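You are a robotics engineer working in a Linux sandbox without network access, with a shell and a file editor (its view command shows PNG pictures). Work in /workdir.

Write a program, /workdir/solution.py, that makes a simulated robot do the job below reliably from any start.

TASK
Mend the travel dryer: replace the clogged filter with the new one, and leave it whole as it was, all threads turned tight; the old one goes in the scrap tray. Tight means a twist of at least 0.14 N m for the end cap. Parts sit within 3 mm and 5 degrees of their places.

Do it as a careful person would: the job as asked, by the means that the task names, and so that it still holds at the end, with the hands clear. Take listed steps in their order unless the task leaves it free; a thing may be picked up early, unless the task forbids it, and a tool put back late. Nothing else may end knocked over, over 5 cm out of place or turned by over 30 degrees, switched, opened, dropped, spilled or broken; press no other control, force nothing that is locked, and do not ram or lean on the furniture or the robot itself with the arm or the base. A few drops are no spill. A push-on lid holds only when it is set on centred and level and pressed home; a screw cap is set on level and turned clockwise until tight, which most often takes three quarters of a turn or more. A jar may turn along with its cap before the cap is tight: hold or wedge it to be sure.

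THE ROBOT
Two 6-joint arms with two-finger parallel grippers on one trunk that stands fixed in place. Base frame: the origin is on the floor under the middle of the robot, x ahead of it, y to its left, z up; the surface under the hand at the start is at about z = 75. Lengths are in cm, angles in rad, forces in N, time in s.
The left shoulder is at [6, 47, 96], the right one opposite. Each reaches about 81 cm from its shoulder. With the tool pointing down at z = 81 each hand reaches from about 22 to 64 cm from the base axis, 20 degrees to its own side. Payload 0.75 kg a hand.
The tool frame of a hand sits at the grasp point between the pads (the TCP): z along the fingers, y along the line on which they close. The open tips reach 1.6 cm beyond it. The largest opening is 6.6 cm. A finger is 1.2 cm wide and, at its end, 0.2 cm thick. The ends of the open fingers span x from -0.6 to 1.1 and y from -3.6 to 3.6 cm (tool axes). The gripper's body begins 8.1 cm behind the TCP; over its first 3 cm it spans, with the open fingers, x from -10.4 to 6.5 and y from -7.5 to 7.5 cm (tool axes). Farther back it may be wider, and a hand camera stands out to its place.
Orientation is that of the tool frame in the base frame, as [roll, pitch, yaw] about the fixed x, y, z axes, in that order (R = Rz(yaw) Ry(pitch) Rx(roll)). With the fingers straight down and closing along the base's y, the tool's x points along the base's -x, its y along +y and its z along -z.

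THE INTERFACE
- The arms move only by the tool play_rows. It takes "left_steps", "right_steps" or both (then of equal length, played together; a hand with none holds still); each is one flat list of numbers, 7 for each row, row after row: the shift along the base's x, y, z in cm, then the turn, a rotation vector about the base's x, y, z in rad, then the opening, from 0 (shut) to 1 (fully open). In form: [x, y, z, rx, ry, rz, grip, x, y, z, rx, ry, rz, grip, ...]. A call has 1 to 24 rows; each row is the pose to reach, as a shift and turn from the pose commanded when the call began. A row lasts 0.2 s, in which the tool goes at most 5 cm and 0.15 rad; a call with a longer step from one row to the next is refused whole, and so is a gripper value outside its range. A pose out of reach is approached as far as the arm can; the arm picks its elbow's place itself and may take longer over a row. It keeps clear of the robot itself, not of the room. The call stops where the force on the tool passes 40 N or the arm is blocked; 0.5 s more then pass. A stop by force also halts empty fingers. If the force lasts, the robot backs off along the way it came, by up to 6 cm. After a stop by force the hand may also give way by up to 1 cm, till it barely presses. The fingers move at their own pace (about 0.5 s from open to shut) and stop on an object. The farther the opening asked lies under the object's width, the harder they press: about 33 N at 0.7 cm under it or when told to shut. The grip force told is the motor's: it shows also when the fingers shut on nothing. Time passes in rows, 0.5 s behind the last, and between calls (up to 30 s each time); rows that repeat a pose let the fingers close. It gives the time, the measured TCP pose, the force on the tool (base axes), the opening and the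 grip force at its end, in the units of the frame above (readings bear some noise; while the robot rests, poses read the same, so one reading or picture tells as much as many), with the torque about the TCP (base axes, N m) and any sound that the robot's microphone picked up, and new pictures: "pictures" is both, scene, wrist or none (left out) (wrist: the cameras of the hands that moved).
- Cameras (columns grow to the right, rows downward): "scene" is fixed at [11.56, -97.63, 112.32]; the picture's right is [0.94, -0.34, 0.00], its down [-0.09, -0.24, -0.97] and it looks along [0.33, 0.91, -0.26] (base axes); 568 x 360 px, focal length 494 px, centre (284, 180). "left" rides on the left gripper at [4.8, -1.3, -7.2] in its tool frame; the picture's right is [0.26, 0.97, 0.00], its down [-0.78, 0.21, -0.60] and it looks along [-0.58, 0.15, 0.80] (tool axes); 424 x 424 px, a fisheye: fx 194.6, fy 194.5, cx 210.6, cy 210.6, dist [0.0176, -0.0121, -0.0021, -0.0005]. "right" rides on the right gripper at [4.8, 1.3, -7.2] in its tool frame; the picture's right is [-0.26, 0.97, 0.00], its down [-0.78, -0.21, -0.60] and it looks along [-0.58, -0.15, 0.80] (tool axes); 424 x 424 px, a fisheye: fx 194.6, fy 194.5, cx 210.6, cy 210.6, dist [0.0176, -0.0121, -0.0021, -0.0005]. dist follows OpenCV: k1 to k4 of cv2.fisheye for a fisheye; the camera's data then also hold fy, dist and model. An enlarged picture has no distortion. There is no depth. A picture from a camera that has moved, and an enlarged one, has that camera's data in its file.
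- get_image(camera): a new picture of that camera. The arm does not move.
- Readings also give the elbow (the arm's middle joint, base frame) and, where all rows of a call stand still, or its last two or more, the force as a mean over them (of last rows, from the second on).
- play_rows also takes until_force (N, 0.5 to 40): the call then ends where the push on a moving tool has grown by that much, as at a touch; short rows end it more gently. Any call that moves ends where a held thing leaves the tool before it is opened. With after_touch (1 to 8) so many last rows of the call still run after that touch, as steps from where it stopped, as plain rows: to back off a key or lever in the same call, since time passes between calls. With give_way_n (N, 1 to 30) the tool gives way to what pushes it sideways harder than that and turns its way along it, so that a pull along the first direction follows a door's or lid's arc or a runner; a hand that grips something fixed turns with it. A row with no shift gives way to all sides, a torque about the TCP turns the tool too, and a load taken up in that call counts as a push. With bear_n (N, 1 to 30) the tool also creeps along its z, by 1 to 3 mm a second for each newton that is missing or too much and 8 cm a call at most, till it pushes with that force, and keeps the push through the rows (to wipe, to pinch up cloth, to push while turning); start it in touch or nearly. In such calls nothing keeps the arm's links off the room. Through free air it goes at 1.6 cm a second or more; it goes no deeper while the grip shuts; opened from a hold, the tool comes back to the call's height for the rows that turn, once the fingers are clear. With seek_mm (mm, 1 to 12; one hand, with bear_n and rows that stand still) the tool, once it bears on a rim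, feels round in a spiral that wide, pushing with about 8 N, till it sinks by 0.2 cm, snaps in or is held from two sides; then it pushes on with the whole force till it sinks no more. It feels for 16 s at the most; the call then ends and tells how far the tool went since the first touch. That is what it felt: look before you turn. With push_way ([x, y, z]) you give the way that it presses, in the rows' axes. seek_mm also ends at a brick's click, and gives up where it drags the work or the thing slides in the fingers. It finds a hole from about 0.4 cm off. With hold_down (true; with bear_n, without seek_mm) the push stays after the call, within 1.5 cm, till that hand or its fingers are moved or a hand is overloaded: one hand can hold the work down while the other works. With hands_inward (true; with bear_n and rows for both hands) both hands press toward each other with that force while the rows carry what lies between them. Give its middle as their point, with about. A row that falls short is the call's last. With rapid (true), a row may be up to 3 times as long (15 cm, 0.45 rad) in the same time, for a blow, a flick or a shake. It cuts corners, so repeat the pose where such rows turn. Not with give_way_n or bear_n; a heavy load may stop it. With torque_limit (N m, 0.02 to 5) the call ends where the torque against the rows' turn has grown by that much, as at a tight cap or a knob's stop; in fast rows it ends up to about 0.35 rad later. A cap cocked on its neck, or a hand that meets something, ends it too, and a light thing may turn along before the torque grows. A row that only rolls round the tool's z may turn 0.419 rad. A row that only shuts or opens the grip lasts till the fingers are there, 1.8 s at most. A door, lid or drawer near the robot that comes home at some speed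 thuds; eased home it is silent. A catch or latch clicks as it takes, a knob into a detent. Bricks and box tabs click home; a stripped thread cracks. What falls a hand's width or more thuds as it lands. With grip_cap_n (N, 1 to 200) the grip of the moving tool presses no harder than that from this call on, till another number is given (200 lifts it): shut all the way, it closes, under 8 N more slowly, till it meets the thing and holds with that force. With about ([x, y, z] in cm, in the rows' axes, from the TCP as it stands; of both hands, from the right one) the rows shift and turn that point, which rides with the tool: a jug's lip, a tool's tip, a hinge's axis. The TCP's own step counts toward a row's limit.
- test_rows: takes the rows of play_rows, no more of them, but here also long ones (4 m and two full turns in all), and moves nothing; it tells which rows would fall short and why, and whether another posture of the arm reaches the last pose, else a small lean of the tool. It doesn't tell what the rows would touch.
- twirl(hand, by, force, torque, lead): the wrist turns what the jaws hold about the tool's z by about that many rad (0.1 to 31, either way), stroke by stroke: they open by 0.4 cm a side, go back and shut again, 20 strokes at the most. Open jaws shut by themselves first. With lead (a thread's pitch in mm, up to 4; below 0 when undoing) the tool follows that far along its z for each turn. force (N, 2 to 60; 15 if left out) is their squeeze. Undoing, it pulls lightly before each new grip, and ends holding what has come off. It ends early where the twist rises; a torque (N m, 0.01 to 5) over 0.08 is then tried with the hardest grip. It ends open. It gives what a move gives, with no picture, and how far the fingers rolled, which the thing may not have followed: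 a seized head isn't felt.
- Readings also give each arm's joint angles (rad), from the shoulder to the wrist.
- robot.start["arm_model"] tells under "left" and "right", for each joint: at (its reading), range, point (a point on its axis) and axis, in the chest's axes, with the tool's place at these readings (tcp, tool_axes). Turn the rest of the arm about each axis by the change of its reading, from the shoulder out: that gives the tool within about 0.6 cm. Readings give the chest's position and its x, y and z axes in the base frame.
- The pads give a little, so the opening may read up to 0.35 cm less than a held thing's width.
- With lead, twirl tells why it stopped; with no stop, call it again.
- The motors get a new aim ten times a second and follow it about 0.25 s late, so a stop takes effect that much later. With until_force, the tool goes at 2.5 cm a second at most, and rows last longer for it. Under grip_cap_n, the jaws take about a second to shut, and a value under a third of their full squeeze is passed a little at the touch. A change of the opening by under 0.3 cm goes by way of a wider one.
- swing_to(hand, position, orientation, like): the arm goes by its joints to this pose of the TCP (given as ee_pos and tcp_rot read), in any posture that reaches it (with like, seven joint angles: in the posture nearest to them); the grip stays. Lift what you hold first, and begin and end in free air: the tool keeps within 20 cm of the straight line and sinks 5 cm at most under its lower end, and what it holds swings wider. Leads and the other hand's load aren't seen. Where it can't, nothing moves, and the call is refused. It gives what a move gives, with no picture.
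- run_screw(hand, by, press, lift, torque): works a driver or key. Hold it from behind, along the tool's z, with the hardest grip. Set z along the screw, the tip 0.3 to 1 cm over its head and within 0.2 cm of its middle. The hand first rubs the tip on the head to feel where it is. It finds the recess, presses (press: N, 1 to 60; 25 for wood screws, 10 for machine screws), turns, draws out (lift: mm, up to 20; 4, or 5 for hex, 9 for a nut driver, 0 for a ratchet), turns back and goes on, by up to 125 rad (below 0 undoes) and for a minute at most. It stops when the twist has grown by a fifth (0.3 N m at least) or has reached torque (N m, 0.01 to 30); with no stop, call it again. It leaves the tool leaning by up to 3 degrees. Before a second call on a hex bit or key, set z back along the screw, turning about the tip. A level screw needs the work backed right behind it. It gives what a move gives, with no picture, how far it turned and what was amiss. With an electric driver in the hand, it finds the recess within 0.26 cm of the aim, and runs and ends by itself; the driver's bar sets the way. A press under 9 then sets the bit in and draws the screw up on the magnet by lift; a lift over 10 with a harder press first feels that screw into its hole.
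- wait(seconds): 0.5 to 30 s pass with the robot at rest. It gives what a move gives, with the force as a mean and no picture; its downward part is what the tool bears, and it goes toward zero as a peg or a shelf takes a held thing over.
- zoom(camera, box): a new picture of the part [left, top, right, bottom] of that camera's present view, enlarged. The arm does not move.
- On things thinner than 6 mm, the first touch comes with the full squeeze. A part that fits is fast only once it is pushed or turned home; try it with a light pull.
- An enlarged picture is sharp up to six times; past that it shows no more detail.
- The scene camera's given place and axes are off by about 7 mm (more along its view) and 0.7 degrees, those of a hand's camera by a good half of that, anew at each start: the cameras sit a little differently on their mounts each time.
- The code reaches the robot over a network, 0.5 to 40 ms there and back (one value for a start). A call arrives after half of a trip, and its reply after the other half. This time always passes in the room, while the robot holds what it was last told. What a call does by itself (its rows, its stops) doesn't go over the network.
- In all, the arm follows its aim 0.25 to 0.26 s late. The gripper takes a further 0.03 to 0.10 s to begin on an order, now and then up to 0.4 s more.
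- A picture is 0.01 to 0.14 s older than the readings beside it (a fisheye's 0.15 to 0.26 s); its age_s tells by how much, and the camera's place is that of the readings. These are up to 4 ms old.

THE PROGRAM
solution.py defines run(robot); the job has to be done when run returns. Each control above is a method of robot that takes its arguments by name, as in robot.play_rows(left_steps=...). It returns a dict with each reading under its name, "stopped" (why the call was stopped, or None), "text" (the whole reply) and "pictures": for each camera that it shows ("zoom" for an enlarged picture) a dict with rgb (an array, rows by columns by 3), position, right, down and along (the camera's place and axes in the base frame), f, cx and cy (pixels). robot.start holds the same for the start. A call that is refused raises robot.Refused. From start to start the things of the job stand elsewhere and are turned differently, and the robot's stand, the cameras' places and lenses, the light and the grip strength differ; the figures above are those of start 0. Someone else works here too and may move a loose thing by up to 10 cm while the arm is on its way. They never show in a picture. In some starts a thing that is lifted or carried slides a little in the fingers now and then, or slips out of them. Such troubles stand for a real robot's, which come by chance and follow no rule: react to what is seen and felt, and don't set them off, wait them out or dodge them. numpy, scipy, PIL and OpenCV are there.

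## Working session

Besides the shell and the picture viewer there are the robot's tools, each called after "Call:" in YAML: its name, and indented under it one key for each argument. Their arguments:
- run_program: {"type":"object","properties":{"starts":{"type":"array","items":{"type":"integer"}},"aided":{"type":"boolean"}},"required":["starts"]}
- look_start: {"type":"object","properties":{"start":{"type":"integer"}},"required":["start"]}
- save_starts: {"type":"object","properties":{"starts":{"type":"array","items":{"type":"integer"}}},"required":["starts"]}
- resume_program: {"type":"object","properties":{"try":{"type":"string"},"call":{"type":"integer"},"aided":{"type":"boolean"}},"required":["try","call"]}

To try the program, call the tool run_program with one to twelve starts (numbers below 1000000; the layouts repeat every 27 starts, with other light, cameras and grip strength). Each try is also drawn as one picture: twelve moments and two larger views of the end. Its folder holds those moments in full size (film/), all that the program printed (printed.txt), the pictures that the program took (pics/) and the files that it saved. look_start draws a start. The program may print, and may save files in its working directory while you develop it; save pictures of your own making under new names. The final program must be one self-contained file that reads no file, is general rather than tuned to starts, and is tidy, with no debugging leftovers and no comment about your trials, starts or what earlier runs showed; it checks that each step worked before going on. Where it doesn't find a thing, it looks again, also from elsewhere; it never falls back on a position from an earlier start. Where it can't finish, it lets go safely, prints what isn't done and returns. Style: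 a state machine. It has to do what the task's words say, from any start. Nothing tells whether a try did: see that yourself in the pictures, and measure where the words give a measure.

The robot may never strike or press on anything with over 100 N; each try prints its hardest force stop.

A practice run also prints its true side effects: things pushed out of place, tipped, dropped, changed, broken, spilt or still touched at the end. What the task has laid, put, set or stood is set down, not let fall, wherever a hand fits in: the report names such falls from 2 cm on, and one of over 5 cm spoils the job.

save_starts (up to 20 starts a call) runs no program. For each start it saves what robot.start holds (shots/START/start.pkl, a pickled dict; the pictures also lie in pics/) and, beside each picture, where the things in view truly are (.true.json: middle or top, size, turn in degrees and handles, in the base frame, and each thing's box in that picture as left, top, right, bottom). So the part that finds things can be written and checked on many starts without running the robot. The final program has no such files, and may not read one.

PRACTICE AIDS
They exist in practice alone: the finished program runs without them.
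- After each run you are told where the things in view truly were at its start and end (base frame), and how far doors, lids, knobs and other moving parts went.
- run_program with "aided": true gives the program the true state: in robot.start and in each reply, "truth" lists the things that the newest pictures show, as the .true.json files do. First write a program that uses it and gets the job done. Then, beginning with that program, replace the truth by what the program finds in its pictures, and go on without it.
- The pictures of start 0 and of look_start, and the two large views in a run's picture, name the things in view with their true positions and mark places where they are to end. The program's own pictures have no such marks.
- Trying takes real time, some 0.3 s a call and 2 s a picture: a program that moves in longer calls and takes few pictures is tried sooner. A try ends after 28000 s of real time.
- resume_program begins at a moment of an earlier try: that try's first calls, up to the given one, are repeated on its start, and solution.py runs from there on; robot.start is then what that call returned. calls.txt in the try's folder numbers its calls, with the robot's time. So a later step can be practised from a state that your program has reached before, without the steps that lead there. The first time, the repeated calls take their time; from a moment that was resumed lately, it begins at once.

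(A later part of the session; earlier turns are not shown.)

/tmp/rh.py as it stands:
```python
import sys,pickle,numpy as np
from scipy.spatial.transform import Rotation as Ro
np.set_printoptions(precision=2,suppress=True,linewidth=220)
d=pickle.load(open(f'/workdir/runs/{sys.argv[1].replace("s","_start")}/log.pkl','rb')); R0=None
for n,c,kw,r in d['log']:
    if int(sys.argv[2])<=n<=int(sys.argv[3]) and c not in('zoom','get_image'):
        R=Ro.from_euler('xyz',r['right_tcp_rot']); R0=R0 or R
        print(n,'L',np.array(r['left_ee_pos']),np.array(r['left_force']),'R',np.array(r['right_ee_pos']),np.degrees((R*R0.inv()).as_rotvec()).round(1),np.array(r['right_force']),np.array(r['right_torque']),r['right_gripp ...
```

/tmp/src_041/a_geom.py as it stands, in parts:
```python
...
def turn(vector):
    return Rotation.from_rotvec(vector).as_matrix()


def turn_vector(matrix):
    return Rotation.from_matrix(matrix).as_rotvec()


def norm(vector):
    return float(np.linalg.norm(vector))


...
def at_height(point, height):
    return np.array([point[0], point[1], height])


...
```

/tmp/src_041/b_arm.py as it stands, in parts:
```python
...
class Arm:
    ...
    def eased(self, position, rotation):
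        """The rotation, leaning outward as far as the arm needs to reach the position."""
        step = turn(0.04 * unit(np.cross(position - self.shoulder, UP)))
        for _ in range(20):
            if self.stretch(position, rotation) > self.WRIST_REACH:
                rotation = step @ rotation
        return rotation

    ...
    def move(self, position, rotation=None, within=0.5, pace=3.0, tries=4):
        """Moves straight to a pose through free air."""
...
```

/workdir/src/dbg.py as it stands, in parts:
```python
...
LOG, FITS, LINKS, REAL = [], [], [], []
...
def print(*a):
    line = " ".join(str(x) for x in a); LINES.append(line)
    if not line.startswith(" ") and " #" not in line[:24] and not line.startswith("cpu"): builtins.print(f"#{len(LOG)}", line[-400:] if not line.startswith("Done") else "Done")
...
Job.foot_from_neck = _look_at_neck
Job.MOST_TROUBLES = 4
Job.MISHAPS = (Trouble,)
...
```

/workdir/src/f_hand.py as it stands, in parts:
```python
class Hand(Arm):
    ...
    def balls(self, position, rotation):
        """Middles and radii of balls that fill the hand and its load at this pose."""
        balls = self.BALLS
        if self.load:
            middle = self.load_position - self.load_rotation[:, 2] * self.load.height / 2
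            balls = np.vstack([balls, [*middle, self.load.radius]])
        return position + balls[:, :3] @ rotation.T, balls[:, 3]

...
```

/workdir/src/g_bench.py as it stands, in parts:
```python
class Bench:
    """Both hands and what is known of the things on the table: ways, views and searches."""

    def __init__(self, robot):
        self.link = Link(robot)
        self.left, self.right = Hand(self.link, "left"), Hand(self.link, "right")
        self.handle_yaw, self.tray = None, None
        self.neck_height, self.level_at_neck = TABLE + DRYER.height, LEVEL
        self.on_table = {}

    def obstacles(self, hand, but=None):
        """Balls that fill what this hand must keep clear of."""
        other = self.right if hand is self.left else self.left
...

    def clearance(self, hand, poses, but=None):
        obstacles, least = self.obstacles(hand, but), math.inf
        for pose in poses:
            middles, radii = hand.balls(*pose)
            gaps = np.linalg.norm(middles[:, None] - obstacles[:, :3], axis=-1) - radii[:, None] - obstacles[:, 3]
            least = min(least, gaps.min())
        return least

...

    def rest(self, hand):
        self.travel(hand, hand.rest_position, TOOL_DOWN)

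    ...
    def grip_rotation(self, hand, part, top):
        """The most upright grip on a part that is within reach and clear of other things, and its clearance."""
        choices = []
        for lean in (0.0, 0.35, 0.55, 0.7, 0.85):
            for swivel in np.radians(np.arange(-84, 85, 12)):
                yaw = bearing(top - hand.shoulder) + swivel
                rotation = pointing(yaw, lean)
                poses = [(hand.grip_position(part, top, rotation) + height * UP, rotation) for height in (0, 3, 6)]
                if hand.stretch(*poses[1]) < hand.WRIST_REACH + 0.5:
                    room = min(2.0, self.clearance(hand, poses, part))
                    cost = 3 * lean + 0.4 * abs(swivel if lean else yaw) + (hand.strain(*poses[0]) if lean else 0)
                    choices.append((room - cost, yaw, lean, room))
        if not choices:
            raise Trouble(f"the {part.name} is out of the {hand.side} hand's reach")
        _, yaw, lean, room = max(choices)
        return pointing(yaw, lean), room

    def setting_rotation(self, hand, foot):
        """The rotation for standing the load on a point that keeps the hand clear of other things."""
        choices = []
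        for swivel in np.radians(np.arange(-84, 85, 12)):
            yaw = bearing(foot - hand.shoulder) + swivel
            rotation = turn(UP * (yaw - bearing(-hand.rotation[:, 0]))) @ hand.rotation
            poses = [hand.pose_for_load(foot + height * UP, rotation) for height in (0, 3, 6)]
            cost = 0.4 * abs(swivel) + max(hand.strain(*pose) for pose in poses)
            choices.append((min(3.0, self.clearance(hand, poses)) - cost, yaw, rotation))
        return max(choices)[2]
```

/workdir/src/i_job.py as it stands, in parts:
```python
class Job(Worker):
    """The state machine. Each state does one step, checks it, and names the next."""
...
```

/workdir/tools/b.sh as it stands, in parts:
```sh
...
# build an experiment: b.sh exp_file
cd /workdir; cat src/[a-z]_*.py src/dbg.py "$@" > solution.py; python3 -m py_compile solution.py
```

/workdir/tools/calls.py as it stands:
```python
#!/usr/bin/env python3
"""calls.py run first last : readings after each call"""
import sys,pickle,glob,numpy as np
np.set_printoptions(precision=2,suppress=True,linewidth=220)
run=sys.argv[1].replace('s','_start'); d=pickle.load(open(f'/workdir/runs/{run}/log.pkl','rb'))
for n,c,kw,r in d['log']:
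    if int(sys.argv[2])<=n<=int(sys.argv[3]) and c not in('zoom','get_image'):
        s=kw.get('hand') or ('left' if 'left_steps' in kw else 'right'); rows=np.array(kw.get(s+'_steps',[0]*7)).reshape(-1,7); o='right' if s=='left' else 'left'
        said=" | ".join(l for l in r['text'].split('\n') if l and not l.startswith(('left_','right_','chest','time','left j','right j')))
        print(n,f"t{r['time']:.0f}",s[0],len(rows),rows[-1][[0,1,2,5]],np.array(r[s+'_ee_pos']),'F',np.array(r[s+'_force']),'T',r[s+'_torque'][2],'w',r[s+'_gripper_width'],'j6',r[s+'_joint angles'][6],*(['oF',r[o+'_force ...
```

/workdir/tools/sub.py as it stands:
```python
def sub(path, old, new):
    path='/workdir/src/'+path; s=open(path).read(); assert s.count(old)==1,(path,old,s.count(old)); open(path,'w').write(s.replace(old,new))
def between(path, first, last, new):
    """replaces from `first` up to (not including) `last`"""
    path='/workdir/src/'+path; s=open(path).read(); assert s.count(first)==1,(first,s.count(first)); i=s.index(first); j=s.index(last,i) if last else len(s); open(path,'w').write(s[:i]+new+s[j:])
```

```bash
cd /workdir && for r in 043 045 046 047; do echo $r; grep -n "lean left\|see mesh cage\|^inspect" runs/${r}_start5/debug.txt | head -7 | cut -c1-130; done; grep -n "see end cap" runs/047_start5/debug.txt | sed -n '1,2p;16,40p' | cut -c1-130;  grep "lean left" runs/047_start5/debug.txt
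```

```text
043
24:    lean left [-5.5  1.4  0. ] [31.13 10.32 93.6 ]
50:  #84 see mesh cage: [30.85 10.4  93.53] d=[ 0.13 -0.09  0.42] tilt=[-0.7 -0.7] share=0.84 
51:    lean left [-7.3  2.3  0. ] [30.79 10.33 93.53]
52:  #86 see mesh cage: [30.89 10.42 93.51] d=[ 0.1   0.09 -0.02] tilt=[0.  0.2] share=0.75 
53:  #88 see mesh cage: [30.86 10.52 93.55] d=[-0.02  0.1   0.04] tilt=[0.6 0.2] share=0.87 
54:  #90 see mesh cage: [30.94 10.44 93.49] d=[ 0.08 -0.08 -0.06] tilt=[0.4 0.6] share=0.85 
55:  #92 see mesh cage: [30.91 10.54 93.54] d=[-0.03  0.09  0.05] tilt=[0.5 0.2] share=0.85 
045
22:    lean left [-5.4  1.4  0. ] [31.05 10.31 93.61]
47:  #84 see mesh cage: [30.63 10.33 93.52] d=[ 0.09 -0.06  0.41] tilt=[-0.2 -0.7] share=0.83 
48:    lean left [-7.3  1.9 -0. ] [30.61 10.26 93.52]
49:  #86 see mesh cage: [30.66 10.3  93.5 ] d=[ 0.05  0.04 -0.02] tilt=[-0.4  0. ] share=0.76 
50:  #88 see mesh cage: [30.65 10.43 93.47] d=[ 0.    0.13 -0.04] tilt=[0.4 0.5] share=0.84 
51:  #90 see mesh cage: [30.68 10.45 93.53] d=[0.02 0.02 0.06] tilt=[0.5 0.3] share=0.87 
52:  #92 see mesh cage: [30.69 10.4  93.53] d=[ 0.01 -0.05 -0.  ] tilt=[0.5 0.5] share=0.81 
046
11:inspect #13 t=18
24:    lean left [-5.5  1.4  0. ] [31.1  10.27 93.6 ]
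53:  #91 see mesh cage: [30.75 10.3  93.52] d=[-0.11 -0.14  0.42] tilt=[-0.6 -0.6] share=0.85 
54:    lean left [-7.3  2.4  0. ] [30.69 10.24 93.53]
55:  #93 see mesh cage: [30.78 10.33 93.46] d=[ 0.09  0.09 -0.07] tilt=[ 0.7 -0.5] share=0.76 
56:  #95 see mesh cage: [30.84 10.42 93.54] d=[0.04 0.11 0.08] tilt=[0.  0.7] share=0.85 
57:  #97 see mesh cage: [30.81 10.42 93.53] d=[-0.03 -0.   -0.01] tilt=[0.  0.8] share=0.85 
047
11:inspect #13 t=18
27:    lean left [-5.6  1.5  0. ] [31.   10.25 93.63]
54:inspect #83 t=161
56:  #87 see mesh cage: [30.4   8.6  94.06] d=[ 0.15 -0.07  0.93] tilt=[-0.5 -3.2] share=0.39 
58:  #89 see mesh cage: [30.82  8.41 93.81] d=[-0.85  0.08  0.68] tilt=[-1.6 -6. ] share=0.86 
62:  #92 see mesh cage: [30.89  8.42 93.77] d=[-0.26 -0.07  0.64] tilt=[-1.9 -5.8] share=0.81 
64:  #95 see mesh cage: [30.91  8.52 93.92] d=[0.02 0.1  0.15] tilt=[-2.1 -5.9] share=0.85 
13:  #16 see end cap: [31.12 10.72 93.45] d=[ 0.57 -0.14 -0.75] tilt=[-1.5 -5.5] share=0.90 
26:  #30 see end cap: [31.17 10.88 93.59] d=[ 0.39  0.08 -0.61] tilt=[-1.5 -5.6] share=0.90 
207:  #264 see end cap: [33.78 34.09 78.19] d=[-0.13 -0.09  0.04] tilt=[0.2 0.4] share=0.81 
208:  #266 see end cap: [33.76 34.09 78.21] d=[-0.02 -0.01  0.02] tilt=[0.2 0.5] share=0.82 
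212:  #272 see end cap: [31.49 10.23 99.24] d=[0.08 0.04 0.01] tilt=[-0.  -0.2] share=0.85 
215:  #274 see end cap: [31.54 10.07 98.12] d=[-0. -0.  0.] tilt=[-0.3  0.6] share=0.82 
219:  #276 see end cap: [31.38 10.18 95.03] d=[ 0. -0. -0.] tilt=[0.3 0.2] share=0.82 
223:  #278 see end cap: [31.34 10.13 94.42] d=[-0.  0.  0.] tilt=[0.  0.1] share=0.83 
234:  #287 see end cap: [31.14 10.18 94.12] d=[-0.18  0.15 -0.16] tilt=[0.  0.2] share=0.81 
235:  #289 see end cap: [31.08 10.21 94.18] d=[-0.06  0.02  0.06] tilt=[ 0. -0.] share=0.82 
236:  #291 see end cap: [31.06 10.23 94.19] d=[-0.02  0.01  0.01] tilt=[0.  0.1] share=0.82 
237:  #293 see end cap: [31.09 10.22 94.23] d=[ 0.02 -0.    0.04] tilt=[0.  0.2] share=0.82 
238:  #295 see end cap: [31.08 10.25 94.19] d=[-0.01  0.02 -0.04] tilt=[-0.1  0.2] share=0.81 
245:  #305 see end cap: [30.86 10.23 93.97] d=[-0.11  0.03 -0.09] tilt=[ 0.7 -0.3] share=0.90 
246:  #307 see end cap: [30.83 10.22 94.01] d=[-0.05 -0.    0.04] tilt=[0.3 0. ] share=0.90 
265:  #329 see end cap: [30.55 10.62 93.82] d=[-0.23  0.2  -0.06] tilt=[0.1 0.3] share=0.90 
266:  #331 see end cap: [30.53 10.71 93.79] d=[-0.03  0.08 -0.03] tilt=[-0.1 -0.1] share=0.90 
267:  #333 see end cap: [30.52 10.64 93.8 ] d=[-0.01 -0.07  0.  ] tilt=[-0.   0.3] share=0.90 
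268:  #335 see end cap: [30.46 10.59 93.8 ] d=[-0.06 -0.06 -0.  ] tilt=[-0.   0.3] share=0.89 
269:  #337 see end cap: [30.43 10.69 93.81] d=[-0.03  0.1   0.01] tilt=[-0. -0.] share=0.88 
270:  #339 see end cap: [30.35 10.73 93.8 ] d=[-0.08  0.04 -0.01] tilt=[-0.2  0.1] share=0.88 
278:  #350 see end cap: [30.84 10.64 93.79] d=[-0.51  0.51  0.16] tilt=[-0.3 -0.1] share=0.90 
    lean left [-5.6  1.5  0. ] [31.   10.25 93.63]
    lean left [-5.  -0.2 -0.1] [31.22 22.39 77.75]
    lean left [-5.5  0.5 -0. ] [39.65 23.42 76.63]
    lean left [-4.7 -1.5 -0.1] [33.9  34.18 78.15]
```

View /workdir/runs/047_start5/film.png

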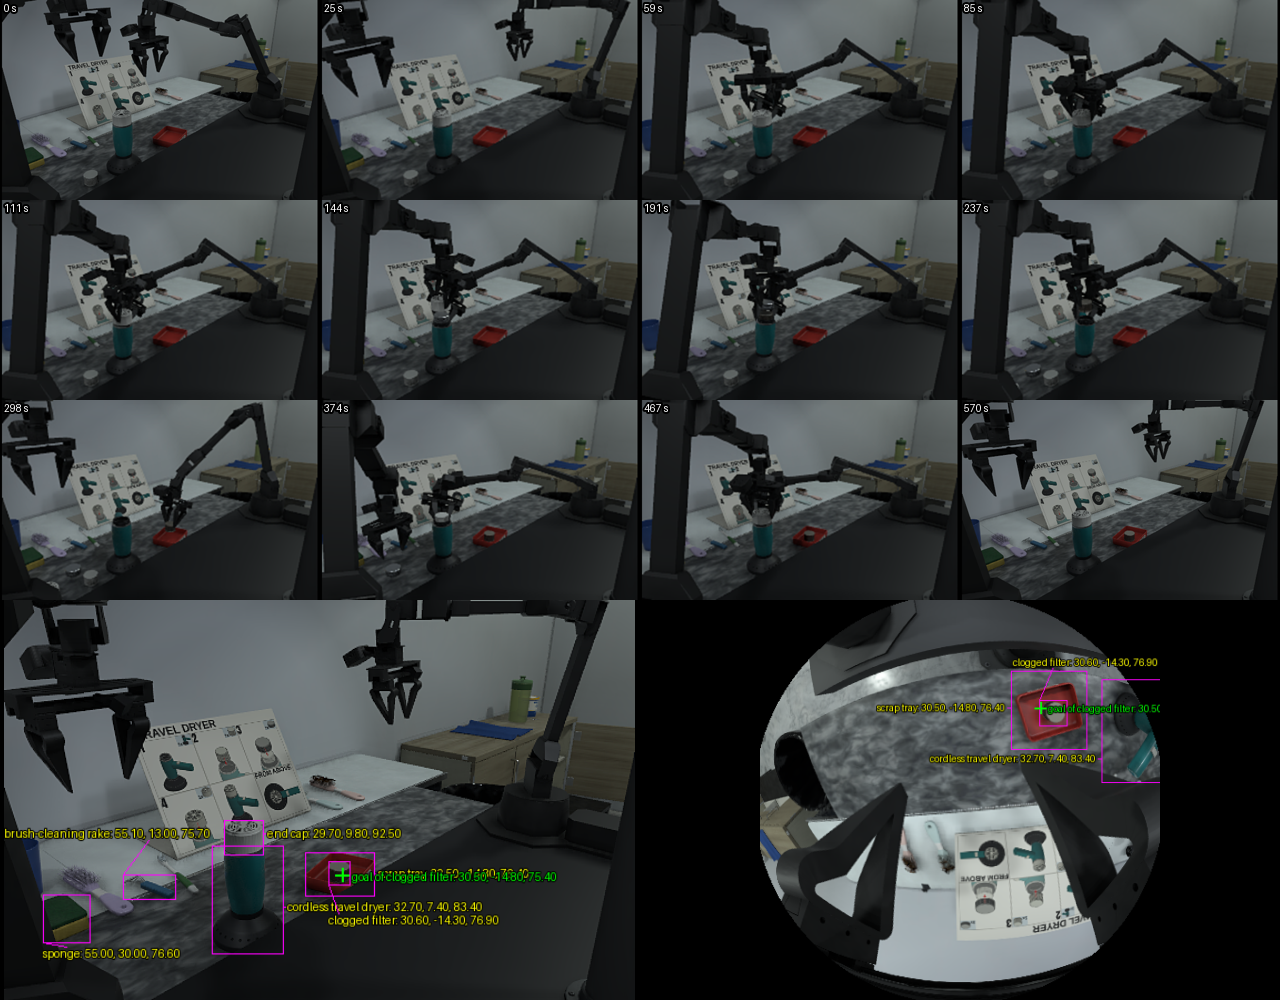

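```bash
cd /workdir && grep -A1 "^lift_off.*left mesh" runs/046_start5/debug.txt runs/045_start5/debug.txt | cut -c1-120; python3 tools/fits.py 4 400 047s5:74 046s5:76 041s47731:76 042s47731:77 047s5:67 046s5:69 041s47731:69 042s47731:70 -r; ls runs/047_start5/film | head -20
```

```text
runs/046_start5/debug.txt:lift_off #76 t=142 left mesh cage
runs/046_start5/debug.txt-  #78 see end cap: [30.72 10.21 98.71] d=[ 0.01 -0.04  0.03] tilt=[-1.3 -0.6] share=0.87 
--
runs/045_start5/debug.txt:lift_off #69 t=132 left mesh cage
runs/045_start5/debug.txt-  #71 see end cap: [30.49 10.33 98.7 ] d=[ 0.03 -0.01 -0.01] tilt=[-0.5 -1.4] share=0.89 
00_0s.png
01_25s.png
02_59s.png
03_85s.png
04_111s.png
05_144s.png
06_191s.png
07_237s.png
08_298s.png
09_374s.png
10_467s.png
11_570s.png
```

View /tmp/m.png

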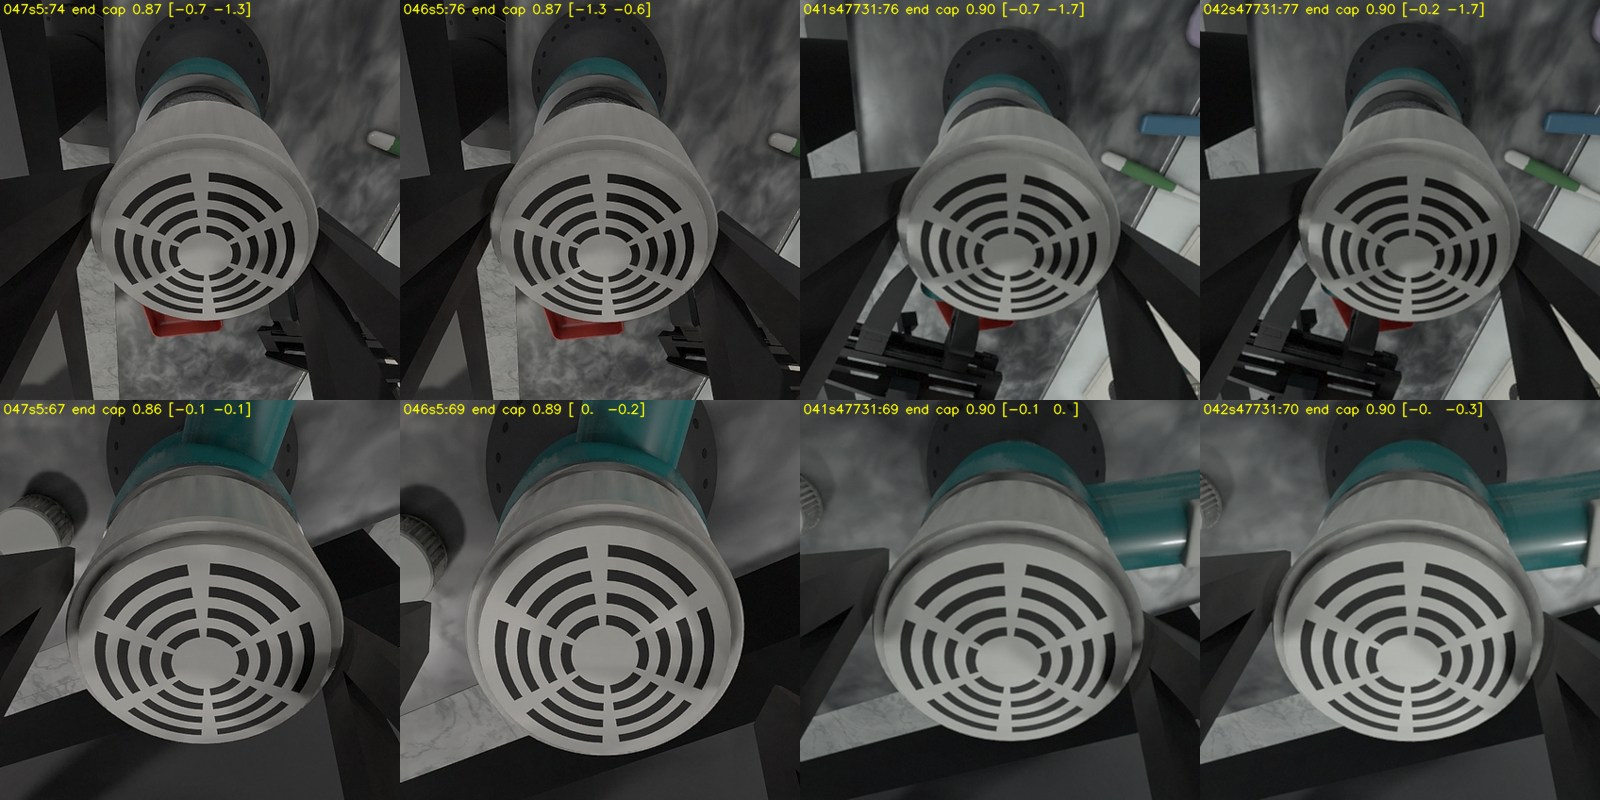

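```bash
cd /workdir && python3 /tmp/rh.py 047s5 78 90; python3 tools/calls.py 047s5 81 86; echo; python3 /tmp/rh.py 041s47731 80 89; python3 tools/calls.py 041s47731 83 88; echo;  python3 tools/calls.py 042s47731 85 90;  python3 tools/calls.py 046s5 84 90
```

```text
78 L [33.81 34.37 82.22] [ 1.8 -0.9  1. ] R [39.42  2.7  88.27] [0. 0. 0.] [ 0.6  1.8 -3.1] [ 0.03  0.12 -0.08] 3.09
80 L [33.96 34.21 79.01] [-0.5  0.1 -0.4] R [39.43  2.69 88.27] [ 0.  -0.2  0. ] [ 0.5  1.2 -2.6] [ 0.01  0.17 -0.08] 3.09
81 L [34.19 34.11 77.7 ] [0.3 0.6 6.6] R [39.44  2.69 88.27] [ 0.  -0.2  0. ] [-0.1  2.4 -2.3] [-0.01  0.12 -0.11] 3.09
82 L [34.23 34.15 77.63] [ 0.2 -0.1  2.3] R [39.44  2.68 88.27] [ 0.  -0.2  0. ] [ 0.3  1.5 -2.7] [ 0.02  0.14 -0.07] 3.09
83 L [34.09 34.19 80.86] [-0.1  0.8 -0.4] R [39.44  2.67 88.27] [ 0.  -0.2  0. ] [ 0.9  1.3 -1.9] [ 0.    0.16 -0.09] 3.09
84 L [33.97 34.17 85.85] [ 1.7 -1.1 -2.9] R [39.44  2.67 88.27] [ 0.  -0.2  0. ] [ 0.   1.2 -2. ] [-0.01  0.1  -0.08] 3.09
85 L [30.   10.06 98.43] [-2.1  2.9 -1.8] R [40.03  2.13 88.06] [-0.3 -0.7 -0.3] [ 2.6  0.3 -0.8] [-0.43 -0.15  0.2 ] 3.06
90 L [30.09  8.52 98.77] [-3.5  7.7 -2.1] R [40.01  2.14 88.07] [-0.3 -0.7 -0.3] [ 2.9  0.1 -2.6] [-0.37 -0.15  0.26] 3.06
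81 t157 l 10 [0. 0. 0. 0.] [34.19 34.11 77.7 ] F [0.3 0.6 6.6] T -0.08 w 5.77 j6 0.651 
82 t158 l 3 [0. 0. 0. 0.] [34.23 34.15 77.63] F [ 0.2 -0.1  2.3] T -0.07 w 6.6 j6 0.663 
83 t161 l 9 [0.  0.  3.6 0. ] [34.09 34.19 80.86] F [-0.1  0.8 -0.4] T -0.07 w 6.6 j6 0.628 
84 t162 l 4 [0.   0.   5.14 0.  ] [33.97 34.17 85.85] F [ 1.7 -1.1 -2.9] T -0.04 w 6.6 j6 0.588 
85 t165 l 12 [ -3.97 -23.92  12.88   0.01] [30.   10.06 98.43] F [-2.1  2.9 -1.8] T -0.07 w 6.6 j6 1.028 

80 L [33.84 29.9  82.43] [-0.5 -0.1  0.8] R [30.75  1.   87.9 ] [0. 0. 0.] [-0.9  0.5 -0.3] [-0.01 -0.06  0.  ] 2.97
82 L [33.76 30.26 78.89] [-3.   1.9  0.6] R [30.75  1.   87.9 ] [0. 0. 0.] [-0.2  0.   0.6] [ 0.   -0.05  0.  ] 2.97
83 L [33.95 30.18 77.71] [-4.3  2.6 10.6] R [30.76  1.   87.9 ] [ 0.  -0.  -0.1] [-0.1  1.3  0.5] [ 0.04 -0.05  0.06] 2.97
84 L [34.11 30.03 77.64] [ 0.1 -0.4  2.3] R [30.76  1.   87.9 ] [ 0.  -0.  -0.1] [-0.2 -0.1  0.4] [-0.02 -0.09  0.  ] 2.97
85 L [33.76 30.3  80.68] [ 0.6  1.  -2.5] R [30.76  1.   87.9 ] [ 0.  -0.  -0.1] [-0.4  1.2 -0.4] [ 0.   -0.06  0.03] 2.97
86 L [33.69 30.36 85.79] [-0.3  0.5 -2.7] R [30.76  1.   87.9 ] [ 0.  -0.  -0.1] [-0.7  0.3  1.3] [ 0.04 -0.06  0.04] 2.97
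87 L [36.09  9.78 99.44] [-5.3  6.8 -4.1] R [31.68  0.5  87.85] [-0.1  0.2 -1.3] [ 1.4  0.3 -0.2] [-0.19 -0.11 -0.11] 2.97
83 t157 l 10 [0. 0. 0. 0.] [33.95 30.18 77.71] F [-4.3  2.6 10.6] T 0.09 w 5.81 j6 -0.222 
84 t158 l 3 [0. 0. 0. 0.] [34.11 30.03 77.64] F [ 0.1 -0.4  2.3] T -0.01 w 6.58 j6 -0.229 
85 t160 l 9 [0.  0.  3.6 0. ] [33.76 30.3  80.68] F [ 0.6  1.  -2.5] T -0.06 w 6.58 j6 -0.195 
86 t163 l 4 [0.   0.   5.32 0.  ] [33.69 30.36 85.79] F [-0.3  0.5 -2.7] T -0.04 w 6.58 j6 -0.159 
87 t166 l 11 [  1.94 -20.31  13.95   0.48] [36.09  9.78 99.44] F [-5.3  6.8 -4.1] T -0.13 w 6.58 j6 0.784 

85 t156 l 10 [0. 0. 0. 0.] [33.96 29.34 77.91] F [ 0.2 -1.1  3.1] T 0.01 w 5.77 j6 -0.208 
86 t157 l 3 [0. 0. 0. 0.] [33.75 29.45 77.82] F [-1.4  1.4  1.9] T 0.07 w 6.61 j6 -0.208 
87 t160 l 9 [0.  0.  3.6 0. ] [33.51 29.59 81.  ] F [-0.1  0.9 -0.9] T -0.01 w 6.61 j6 -0.176 
88 t163 l 6 [ 0.  0. 11.  0.] [33.66 29.54 91.73] F [ 0.6  1.7 -1.7] T -0.04 w 6.61 j6 -0.112 
89 t165 l 10 [  2.04 -19.47   8.01   0.5 ] [35.94 10.04 99.61] F [-6.7  8.1 -3. ] T -0.05 w 6.61 j6 0.78 
84 t154 l 8 [ 0.25 -0.18 -3.05  0.01] [35.57 33.34 78.88] F [ 0.4  0.3 -2. ] T -0.01 w 5.75 j6 0.625 
85 t157 l 10 [0. 0. 0. 0.] [35.81 33.2  77.72] F [-2.   0.6  7. ] T -0.08 w 5.75 j6 0.635 
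86 t158 l 3 [0. 0. 0. 0.] [35.75 33.19 77.58] F [-1.6  0.3  1.7] T -0.12 w 6.6 j6 0.635 
87 t161 l 9 [0.  0.  3.6 0. ] [35.59 33.32 80.81] F [ 0.1  0.3 -0.8] T -0.06 w 6.6 j6 0.613 
88 t163 l 4 [0.   0.   5.19 0.  ] [35.65 33.21 85.91] F [ 1.2  0.1 -1.6] T -0.03 w 6.6 j6 0.574 
89 t166 l 11 [ -4.55 -22.94  13.44   0.09] [31.37 10.2  99.15] F [-2.3  4.1 -1.2] T -0.01 w 6.6 j6 1.087 
```

```bash
cd /workdir && cat > tools/knocks.py <<'E'
#!/usr/bin/env python3
"""knocks.py run... : long left moves during which the holding right hand moved"""
import sys,glob,pickle,numpy as np
np.set_printoptions(precision=1,suppress=True,linewidth=200)
tot=0
for run in sys.argv[1:]:
    for f in sorted(glob.glob(f'/workdir/runs/{run}_*/log.pkl')):
        L=pickle.load(open(f,'rb'))['log']; tot+=1
        for (_,_,_,a),(n,c,kw,b) in zip(L,L[1:]):
            if c=='play_rows' and 'left_steps' in kw and 2.6<a['right_gripper_width']<3.7:
                way=np.array(b['left_ee_pos'])-a['left_ee_pos']; moved=np.linalg.norm(np.array(b['right_ee_pos'])-a['right_ee_pos'])
                if np.linalg.norm(way)>3.9 and moved>0.1: print(f.split('/')[-2],n,np.array(a['left_ee_pos']),np.array(b['left_ee_pos']),'w',b['left_gripper_width'],'right moved %.2f'%moved)
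print(tot,'tries')
E
python3 tools/knocks.py 036 040 041 042 043 045 046 047
```

```text
036_start674413 179 [26.1 -2.3 96. ] [38.1 18.2 96.8] w 6.57 right moved 0.11
041_start47731 87 [33.7 30.4 85.8] [36.1  9.8 99.4] w 6.58 right moved 1.05
047_start5 85 [34.  34.2 85.8] [30.  10.1 98.4] w 6.6 right moved 0.83
047_start5 203 [ 30.2  31.9 107.7] [29.6  9.8 98.3] w 6.61 right moved 0.20
40 tries
```

```bash
cd /workdir && python3 - <<'E'
exec(open('tools/sub.py').read())
between('g_bench.py','    def clearance(self','    def rest(self','''    def gaps(self, hand, poses, but=None):
        """How near the hand comes to each of the obstacles at these poses."""
        obstacles = self.obstacles(hand, but)
        middles, radii = map(np.concatenate, zip(*(hand.balls(*pose) for pose in poses)))
        return (np.linalg.norm(middles[:, None] - obstacles[:, :3], axis=-1) - radii[:, None]).min(0) - obstacles[:, 3]

    def travel(self, hand, position, rotation):
        """Goes to a pose by the lowest way that keeps its distance from each obstacle. The way is
        left or ended no lower than level where the hand is close over one."""
        start, goal = ends = (hand.position, hand.rotation), (position, hand.eased(position, rotation))
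        needed = np.minimum(self.DISTANCE, self.gaps(hand, ends) - 0.3)
        lowest = max([end[0][2] for end in ends if self.gaps(hand, [end]).min() < self.DISTANCE], default=0)
        choices = []
        for height in np.unique(np.maximum(lowest, (0, 86, 92, 97, 101, 105, 109))):
            way = [(at_height(place, height), hand.eased(at_height(place, height), turned))
                   for place, turned in ends if place[2] < height] + [goal]
            poses = [(a + part * (b - a), turn(part * turn_vector(after @ before.T)) @ before)
                     for (a, before), (b, after) in zip([start] + way, way) for part in np.linspace(0, 1, 24)]
            shortfall = np.maximum(0, needed - self.gaps(hand, poses)).sum()
            choices.append((shortfall + 0.02 * len(choices), height, way))
        for pose in min(choices)[2]:
            hand.move(*pose, within=1.0)

''')
sub('g_bench.py','''ways, views and searches."""
''','''ways, views and searches."""

    DISTANCE = 3.5
''')
sub('g_bench.py','min(2.0, self.clearance(hand, poses, part))','min(2.0, self.gaps(hand, poses, part).min())')
sub('g_bench.py','min(3.0, self.clearance(hand, poses))','min(3.0, self.gaps(hand, poses).min())')
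s=open('src/dbg.py').read()
s=s.replace('Job.MOST_TROUBLES = 4','''_travel = Job.travel
def _travelled(self, hand, position, rotation):
    way = [(hand.position, hand.rotation)]; move = hand.move
    def spy(p, r=None, **k): way.append((p, r)); return move(p, r, **k)
    hand.move = spy; obstacles = self.obstacles(hand); ends = self.gaps(hand, [way[0], (position, hand.eased(position, rotation))])
    try: _travel(self, hand, position, rotation)
    finally: del hand.move
    poses = [(a + t * (b - a), turn(t * turn_vector(B @ A.T)) @ A) for (a, A), (b, B) in zip(way, way[1:]) for t in np.linspace(0, 1, 24)]
    gaps = self.gaps(hand, poses); short = np.minimum(3.5, ends - 0.3) - gaps; k = short.argmax()
    print(f"    travel #{len(LOG)}", hand.side[0], bool(hand.load), *[p.round(0) for p, _ in way], f"short {short[k]:.1f} gap {gaps[k]:.1f} at", obstacles[k].round(0))
Job.travel = _travelled
Job.MOST_TROUBLES = 4''')
open('src/dbg.py','w').write(s)
E
grep -n clearance src/[a-z]_*.py; tools/b.sh && echo ok
```

```text
src/g_bench.py:150:        """The most upright grip on a part that is within reach and clear of other things, and its clearance."""
ok
```

Call:
run_program:
  starts: [5,11,168786]

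```text
start 5: the program ran to its end; ended at 525 s after 304 calls; force stops 0; side effects: none; picture: runs/048_start5/film.png
truly, at the start (base frame, cm): cordless travel dryer middle [32.9, 7.0, 83.4], turned -39.0 degrees; new filter middle [30.6, 21.7, 76.5], turned -97.0 degrees; end cap middle [29.9, 9.5, 92.5], turned -39.0 degrees; scrap tray top [30.5, -14.8, 75.4], turned -75.0 degrees; scrap tray middle [30.5, -14.8, 76.4], turned -75.0 degrees; old toothbrush middle [56.0, 6.5, 75.8], turned -10.0 degrees; brush-cleaning rake middle [55.1, 13.0, 75.7], turned 10.0 degrees
truly, at the end (base frame, cm): cordless travel dryer middle [32.4, 7.5, 83.4], turned -41.0 degrees; end cap middle [29.5, 10.1, 92.5], turned 115.0 degrees; clogged filter middle [30.5, -14.4, 76.9], turned -7.0 degrees; scrap tray top [30.5, -14.8, 75.4], turned -75.0 degrees; scrap tray middle [30.5, -14.8, 76.4], turned -75.0 degrees; sponge middle [55.0, 30.0, 76.6]; brush-cleaning rake middle [55.1, 13.0, 75.7], turned 10.0 degrees; hair dryer plug middle [57.8, 52.5, 79.1], turned -90.0 degrees
truly, parts that move: top left table drawer slides from 0 (shut) to 344 (open) mm: 0 at the start, 0 to 0 on the way, 0 at the end; centre table drawer slides from 0 (shut) to 344 (open) mm: 0 at the start, 0 to 0 on the way, 0 at the end; spray bottle trigger turns from 0 (shut) to 20 (open) degrees: -0 at the start, -0 to -0 on the way, -0 at the end; hair dryer switch slides from 0 (shut) to 24 (open) mm: -0 at the start, -0 to -0 on the way, -0 at the end
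#304 Done

start 11: the program ran to its end; ended at 502 s after 417 calls; force stops 0; side effects: none; picture: runs/048_start11/film.png
truly, at the start (base frame, cm): cordless travel dryer middle [25.3, 1.5, 83.4], turned -84.0 degrees; new filter middle [38.4, 3.2, 76.5], turned -167.0 degrees; end cap middle [24.9, 5.4, 92.5], turned -84.0 degrees; scrap tray top [27.0, -20.1, 75.4], turned -108.0 degrees; scrap tray middle [27.0, -20.1, 76.4], turned -108.0 degrees; sponge middle [50.0, 20.0, 76.6]; old toothbrush middle [51.0, -3.5, 75.8], turned -10.0 degrees; brush-cleaning rake middle [50.1, 3.0, 75.7], turned 10.0 degrees; lilac hairbrush middle [55.6, 11.0, 76.4], turned 3.0 degrees; dryer leaflet middle [66.5, -28.5, 88.3], turned -90.0 degrees; hair dryer plug middle [52.8, 42.5, 79.1], turned -90.0 degrees; plastic cup middle [65.5, 20.0, 80.0], turned -90.0 degrees
truly, at the end (base frame, cm): cordless travel dryer middle [25.2, 1.6, 83.4], turned -82.0 degrees; new filter middle [38.4, 3.2, 76.5], turned -167.0 degrees; mesh cage middle [24.9, 5.7, 93.5], turned -49.0 degrees; end cap middle [28.6, 23.4, 76.7], turned 34.0 degrees; clogged filter middle [24.6, 5.5, 91.9], turned -49.0 degrees; scrap tray top [27.0, -20.1, 75.4], turned -108.0 degrees; scrap tray middle [27.0, -20.1, 76.4], turned -108.0 degrees; hair dryer plug middle [52.8, 42.5, 79.1], turned -90.0 degrees; sponge middle [50.0, 20.0, 76.6]; spray bottle trigger middle [65.3, 44.5, 97.5], turned to -0.0 degrees (shut 0.0, open 20.0); dryer leaflet middle [66.5, -28.5, 88.3], turned -90.0 degrees
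truly, parts that move: spray bottle trigger turns from 0 (shut) to 20 (open) degrees: -0 at the start, -0 to -0 on the way, -0 at the end
#156 Trouble: the top of the dryer is not to be made out
#232 Trouble: the top of the dryer is not to be made out
#335 Trouble: the left hand did not get hold of the clogged filter
#411 Trouble: the top of the dryer is not to be made out
#417 Not done: take out the clogged filter; put it in the scrap tray; put in the new filter and the mesh cage, and turn the end cap tight; take the hands clear

start 168786: the program ran to its end; ended at 514 s after 282 calls; force stops 0; side effects: none; picture: runs/048_start168786/film.png
truly, at the start (base frame, cm): cordless travel dryer middle [33.3, 10.9, 83.4], turned -145.0 degrees; new filter middle [36.3, 34.1, 76.5], turned -113.0 degrees; end cap middle [36.5, 13.1, 92.5], turned -145.0 degrees; scrap tray top [46.0, -10.0, 75.4], turned -68.0 degrees; scrap tray middle [46.0, -10.0, 76.4], turned -68.0 degrees; old toothbrush middle [56.0, 6.5, 75.8], turned -10.0 degrees; brush-cleaning rake middle [55.1, 13.0, 75.7], turned 10.0 degrees
truly, at the end (base frame, cm): cordless travel dryer middle [32.5, 11.5, 83.4], turned -144.0 degrees; end cap middle [35.7, 13.8, 92.5], turned -5.0 degrees; clogged filter middle [46.4, -10.0, 76.9], turned -131.0 degrees; scrap tray top [46.0, -10.0, 75.4], turned -68.0 degrees; sponge middle [55.0, 30.0, 76.6]; scrap tray middle [46.0, -10.0, 76.4], turned -68.0 degrees; brush-cleaning rake middle [55.1, 13.0, 75.7], turned 10.0 degrees; hair dryer plug middle [57.8, 52.5, 79.1], turned -90.0 degrees
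truly, parts that move: spray bottle trigger turns from 0 (shut) to 20 (open) degrees: -0 at the start, -0 to -0 on the way, -0 at the end; top left table drawer slides from 0 (shut) to 344 (open) mm: 0 at the start, 0 to 0 on the way, 0 at the end; centre table drawer slides from 0 (shut) to 344 (open) mm: 0 at the start, 0 to 0 on the way, 0 at the end; middle left table drawer slides from 0 (shut) to 344 (open) mm: 0 at the start, 0 to 0 on the way, 0 at the end; hair dryer switch slides from 0 (shut) to 24 (open) mm: -0 at the start, -0 to -0 on the way, -0 at the end
#282 Done
```

```bash
cd /workdir && awk '/^lift_off/{c++} c>=1' runs/048_start11/debug.txt | head -75 | cut -c1-150
```

```text
lift_off #76 t=146 left mesh cage
  #78 see end cap: [25.69  6.24 99.26] d=[ 0.04  0.05 -0.  ] tilt=[-0.8 -1.2] share=0.90 
    load True [ 0.16  0.02 -0.68] [ 0.3 -0.1] 5.72
park #79 t=150
    travel #80 l True [26.  6. 99.] [ 44.  25. 102.] short -0.3 gap 3.2 at [25.  6. 89.  3.]
    travel #82 l True [ 44.  25. 102.] [29. 24. 82.] short -5.1 gap 8.6 at [25.  6. 91.  3.]
  #83 see end cap: [29.3  24.08 83.  ] d=[ 0.  0. -0.] tilt=[0.5 0.9] share=0.90 
    load True [ 0.16  0.02 -0.68] [ 0.3 -0.1] 5.72
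    #85 t=162 l {'bear_n': 4, 'push_way': [0, 0, -1]} p=[28.93 23.6  77.72] F=[0.4, -0.1, 2.8] T=[0.07, 0.04, 0.01] w=5.72 gf=26.0 j6=0.023 
inspect #87 t=166
topmost #87 t=166
    travel #90 l False [29. 24. 81.] [ 29.  24. 101.] [ 24.   6. 101.] [24.  6. 99.] short -0.3 gap 0.7 at [29. 24. 77.  3.]
  #92 see mesh cage: [25.55  6.31 94.25] d=[0.08 0.14 0.71] tilt=[-0.8  3.5] share=0.41 
  #93 see rim: [25.    6.   94.93] d=[-0.47 -0.18  1.39] tilt=[4.5 9.4] share=0.57 
  #94 see mesh cage: [24.61  5.77 92.91] d=[ 0.49  0.11 -0.63] tilt=[ 0.2 -0.5] share=0.46 
  #95 see rim: [25.02  5.99 94.9 ] d=[0.91 0.33 1.35] tilt=[3.9 9.4] share=0.60 
  #96 see mesh cage: [25.78  6.44 94.52] d=[-0.87 -0.49  0.97] tilt=[0.2 1.9] share=0.32 
  #97 see rim: [25.13  5.96 94.73] d=[-1.53 -0.98  1.19] tilt=[3.4 7.8] share=0.50 
  #98 see empty neck: [25.88  6.4  94.45] d=[-0.76 -0.5   2.8 ] tilt=[ 9.6 10.2] share=0.17 
  #99 see empty neck: [24.46  5.86 91.4 ] d=[-0.34  0.12 -0.24] tilt=[6.2 6.2] share=0.32 
  #100 see empty neck: [23.87  5.03 90.56] d=[ 0.34 -0.32 -1.09] tilt=[-2.2  1.3] share=0.21 
  #101 see filter in the neck: [25.59  5.98 94.51] d=[-0.4  -0.55  1.27] tilt=[3.  6.3] share=0.33 
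  #102 see rim: [24.94  6.03 96.14] d=[-1.05 -0.49  2.9 ] tilt=[16.4 14.3] share=0.92 
  #103 see filter in the neck: [25.11  6.11 95.95] d=[ 0.17  0.07 -0.19] tilt=[16.7 14.7] share=0.65 
  #104 see filter in the neck: [25.23  5.88 91.74] d=[ 0.8  0.3 -1.5] tilt=[2.6 3.9] share=0.44 
  #105 see rim: [23.4   5.26 92.45] d=[-1.03 -0.32 -0.79] tilt=[12.9  6.1] share=0.50 
  #106 see filter in the neck: [23.52  5.29 92.95] d=[ 0.31 -0.03 -0.3 ] tilt=[-2.8 -5.4] share=0.44 
  #107 see rim: [21.86  5.41 93.78] d=[-1.35  0.1   0.54] tilt=[ 2.1 -3.2] share=0.44 
    travel #108 l False [25.  6. 99.] [25.  9. 99.] short -0.3 gap 2.9 at [25.  6. 91.  3.]
  #110 see mesh cage: [25.22  6.33 94.04] d=[-0.17  0.08  0.5 ] tilt=[1.1 4. ] share=0.51 
  #111 see rim: [25.48  6.37 94.31] d=[0.09 0.12 0.77] tilt=[12.1 13.1] share=0.85 
  #112 see mesh cage: [25.64  6.39 94.19] d=[ 0.16  0.02 -0.13] tilt=[13.9 14.1] share=0.64 
  #113 see mesh cage: [24.    6.31 92.63] d=[ 0.19 -0.11 -0.91] tilt=[-0.5  1. ] share=0.31 
  #114 see rim: [25.22  6.27 93.83] d=[ 1.41 -0.14  0.29] tilt=[-6.6  5.1] share=0.59 
  #115 see empty neck: [25.72  6.45 95.18] d=[-0.61 -0.15  3.54] tilt=[-2.4  4.1] share=0.18 
  #116 see empty neck: [24.36  6.21 93.21] d=[-0.35 -0.01  1.56] tilt=[ 7.8 -5.1] share=0.39 
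  #117 see empty neck: [22.    6.71 92.94] d=[-0.62  0.21  1.3 ] tilt=[3.2 5. ] share=0.26 
  #118 see filter in the neck: [25.31  6.5  94.12] d=[-0.42 -0.18  0.88] tilt=[-0.4  3. ] share=0.43 
  #119 see rim: [24.87  6.44 95.54] d=[-0.86 -0.24  2.29] tilt=[7.9 9.3] share=0.67 
  #120 see filter in the neck: [24.96  6.46 95.76] d=[0.1  0.02 0.22] tilt=[12.5 13.4] share=0.62 
  #121 see filter in the neck: [24.19  6.23 94.54] d=[-0.18  0.06  1.29] tilt=[-7.1  6.3] share=0.45 
  #122 see rim: [24.95  6.45 95.46] d=[0.59 0.28 2.21] tilt=[ 9.5 10.4] share=0.61 
  #123 see filter in the neck: [24.96  6.45 95.75] d=[0.  0.  0.3] tilt=[12.6 13.2] share=0.65 
  #124 see filter in the neck: [22.59  6.99 94.62] d=[-0.33  0.39  1.37] tilt=[ 1.8 -0.8] share=0.39 
  #125 see rim: [21.97  6.16 93.03] d=[-0.96 -0.44 -0.21] tilt=[  5.3 -12.2] share=0.47 
    travel #126 l False [25.  9. 99.] [ 24.   6. 101.] short -0.3 gap 2.8 at [25.  6. 91.  3.]
  #128 see mesh cage: [25.41  6.19 94.3 ] d=[ 0.52  0.27 -0.75] tilt=[0.3 2.7] share=0.45 
  #129 see rim: [25.02  6.06 94.85] d=[ 0.14  0.14 -0.2 ] tilt=[4.2 7.3] share=0.64 
  #130 see mesh cage: [24.9   6.01 95.19] d=[-0.13 -0.05  0.35] tilt=[5.1 8.2] share=0.54 
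  #131 see mesh cage: [25.52  6.53 95.73] d=[-0.62 -0.14  0.69] tilt=[-1.2  2.9] share=0.40 
  #132 see rim: [25.02  6.07 94.85] d=[-1.12 -0.6  -0.19] tilt=[4.4 7. ] share=0.60 
  #133 see mesh cage: [24.01  5.64 93.96] d=[ 0.7   0.05 -1.08] tilt=[5.  1.1] share=0.32 
  #134 see rim: [24.    5.79 96.38] d=[0.7  0.2  1.34] tilt=[-3.1 10.3] share=0.51 
  #135 see filter in the neck: [24.82  5.95 95.7 ] d=[-0.15  0.03  0.95] tilt=[3.1 4.8] share=0.41 
  #136 see rim: [24.89  6.12 96.17] d=[-0.07  0.2   1.43] tilt=[16.5 14.3] share=0.96 
  #137 see filter in the neck: [25.06  6.2  95.95] d=[ 0.17  0.08 -0.23] tilt=[16.8 14.4] share=0.67 
  #138 see filter in the neck: [23.41  5.44 93.56] d=[ 0.14  0.03 -1.18] tilt=[-2.3 -4.3] share=0.37 
  #139 see rim: [23.32  5.43 93.6 ] d=[ 0.05  0.02 -1.14] tilt=[ 1.1 -1. ] share=0.49 
  #140 see filter in the neck: [25.09  6.22 95.98] d=[-1.05 -0.12  1.24] tilt=[7.8 7. ] share=0.31 
  #141 see rim: [24.82  6.09 96.17] d=[-1.32 -0.25  1.42] tilt=[14.8 13.4] share=0.82 
  #142 see filter in the neck: [25.05  6.2  95.92] d=[ 0.23  0.11 -0.24] tilt=[16.8 14.4] share=0.67 
    travel #143 l False [ 25.   6. 100.] [ 25.   9. 102.] short -1.5 gap 5.0 at [25.  6. 91.  3.]
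  #145 see mesh cage: [24.26  6.07 96.47] d=[-0.05 -0.19 -0.08] tilt=[-1.4 -5.3] share=0.43 
  #146 see rim: [24.86  6.14 95.72] d=[ 0.56 -0.11 -0.82] tilt=[9.4 3. ] share=0.62 
  #147 see mesh cage: [24.97  6.09 95.74] d=[ 0.11 -0.05  0.01] tilt=[12.5  3.1] share=0.46 
  #148 see mesh cage: [22.56  6.64 95.9 ] d=[-0.33 -0.03 -0.64] tilt=[ 2.8 -6. ] share=0.43 
  #149 see rim: [24.11  6.17 96.44] d=[ 1.22 -0.5  -0.1 ] tilt=[-13.9 -15.7] share=0.67 
  #150 see mesh cage: [24.48  6.06 95.82] d=[ 0.37 -0.11 -0.62] tilt=[-15.2 -17.9] share=0.46 
  #151 see filter in the neck: [24.88  6.32 96.17] d=[ 0.24 -0.02 -0.07] tilt=[5.  6.6] share=0.50 
  #152 see rim: [24.68  6.43 96.52] d=[0.04 0.1  0.28] tilt=[ 4.4 14.5] share=0.76 
  #153 see filter in the neck: [24.97  6.4  96.17] d=[ 0.29 -0.03 -0.35] tilt=[10.1 12.6] share=0.65 
  #154 see filter in the neck: [23.88  6.27 96.47] d=[ 0.5  -0.15  0.23] tilt=[-3.8 -0.3] share=0.54 
  #155 see rim: [24.58  6.33 96.61] d=[ 1.2  -0.09  0.37] tilt=[1.6 8.8] share=0.75 
  #156 see filter in the neck: [24.71  6.36 96.6 ] d=[ 0.13  0.03 -0.01] tilt=[ 6.6 12.4] share=0.72 
Trouble: the top of the dryer is not to be made out
```

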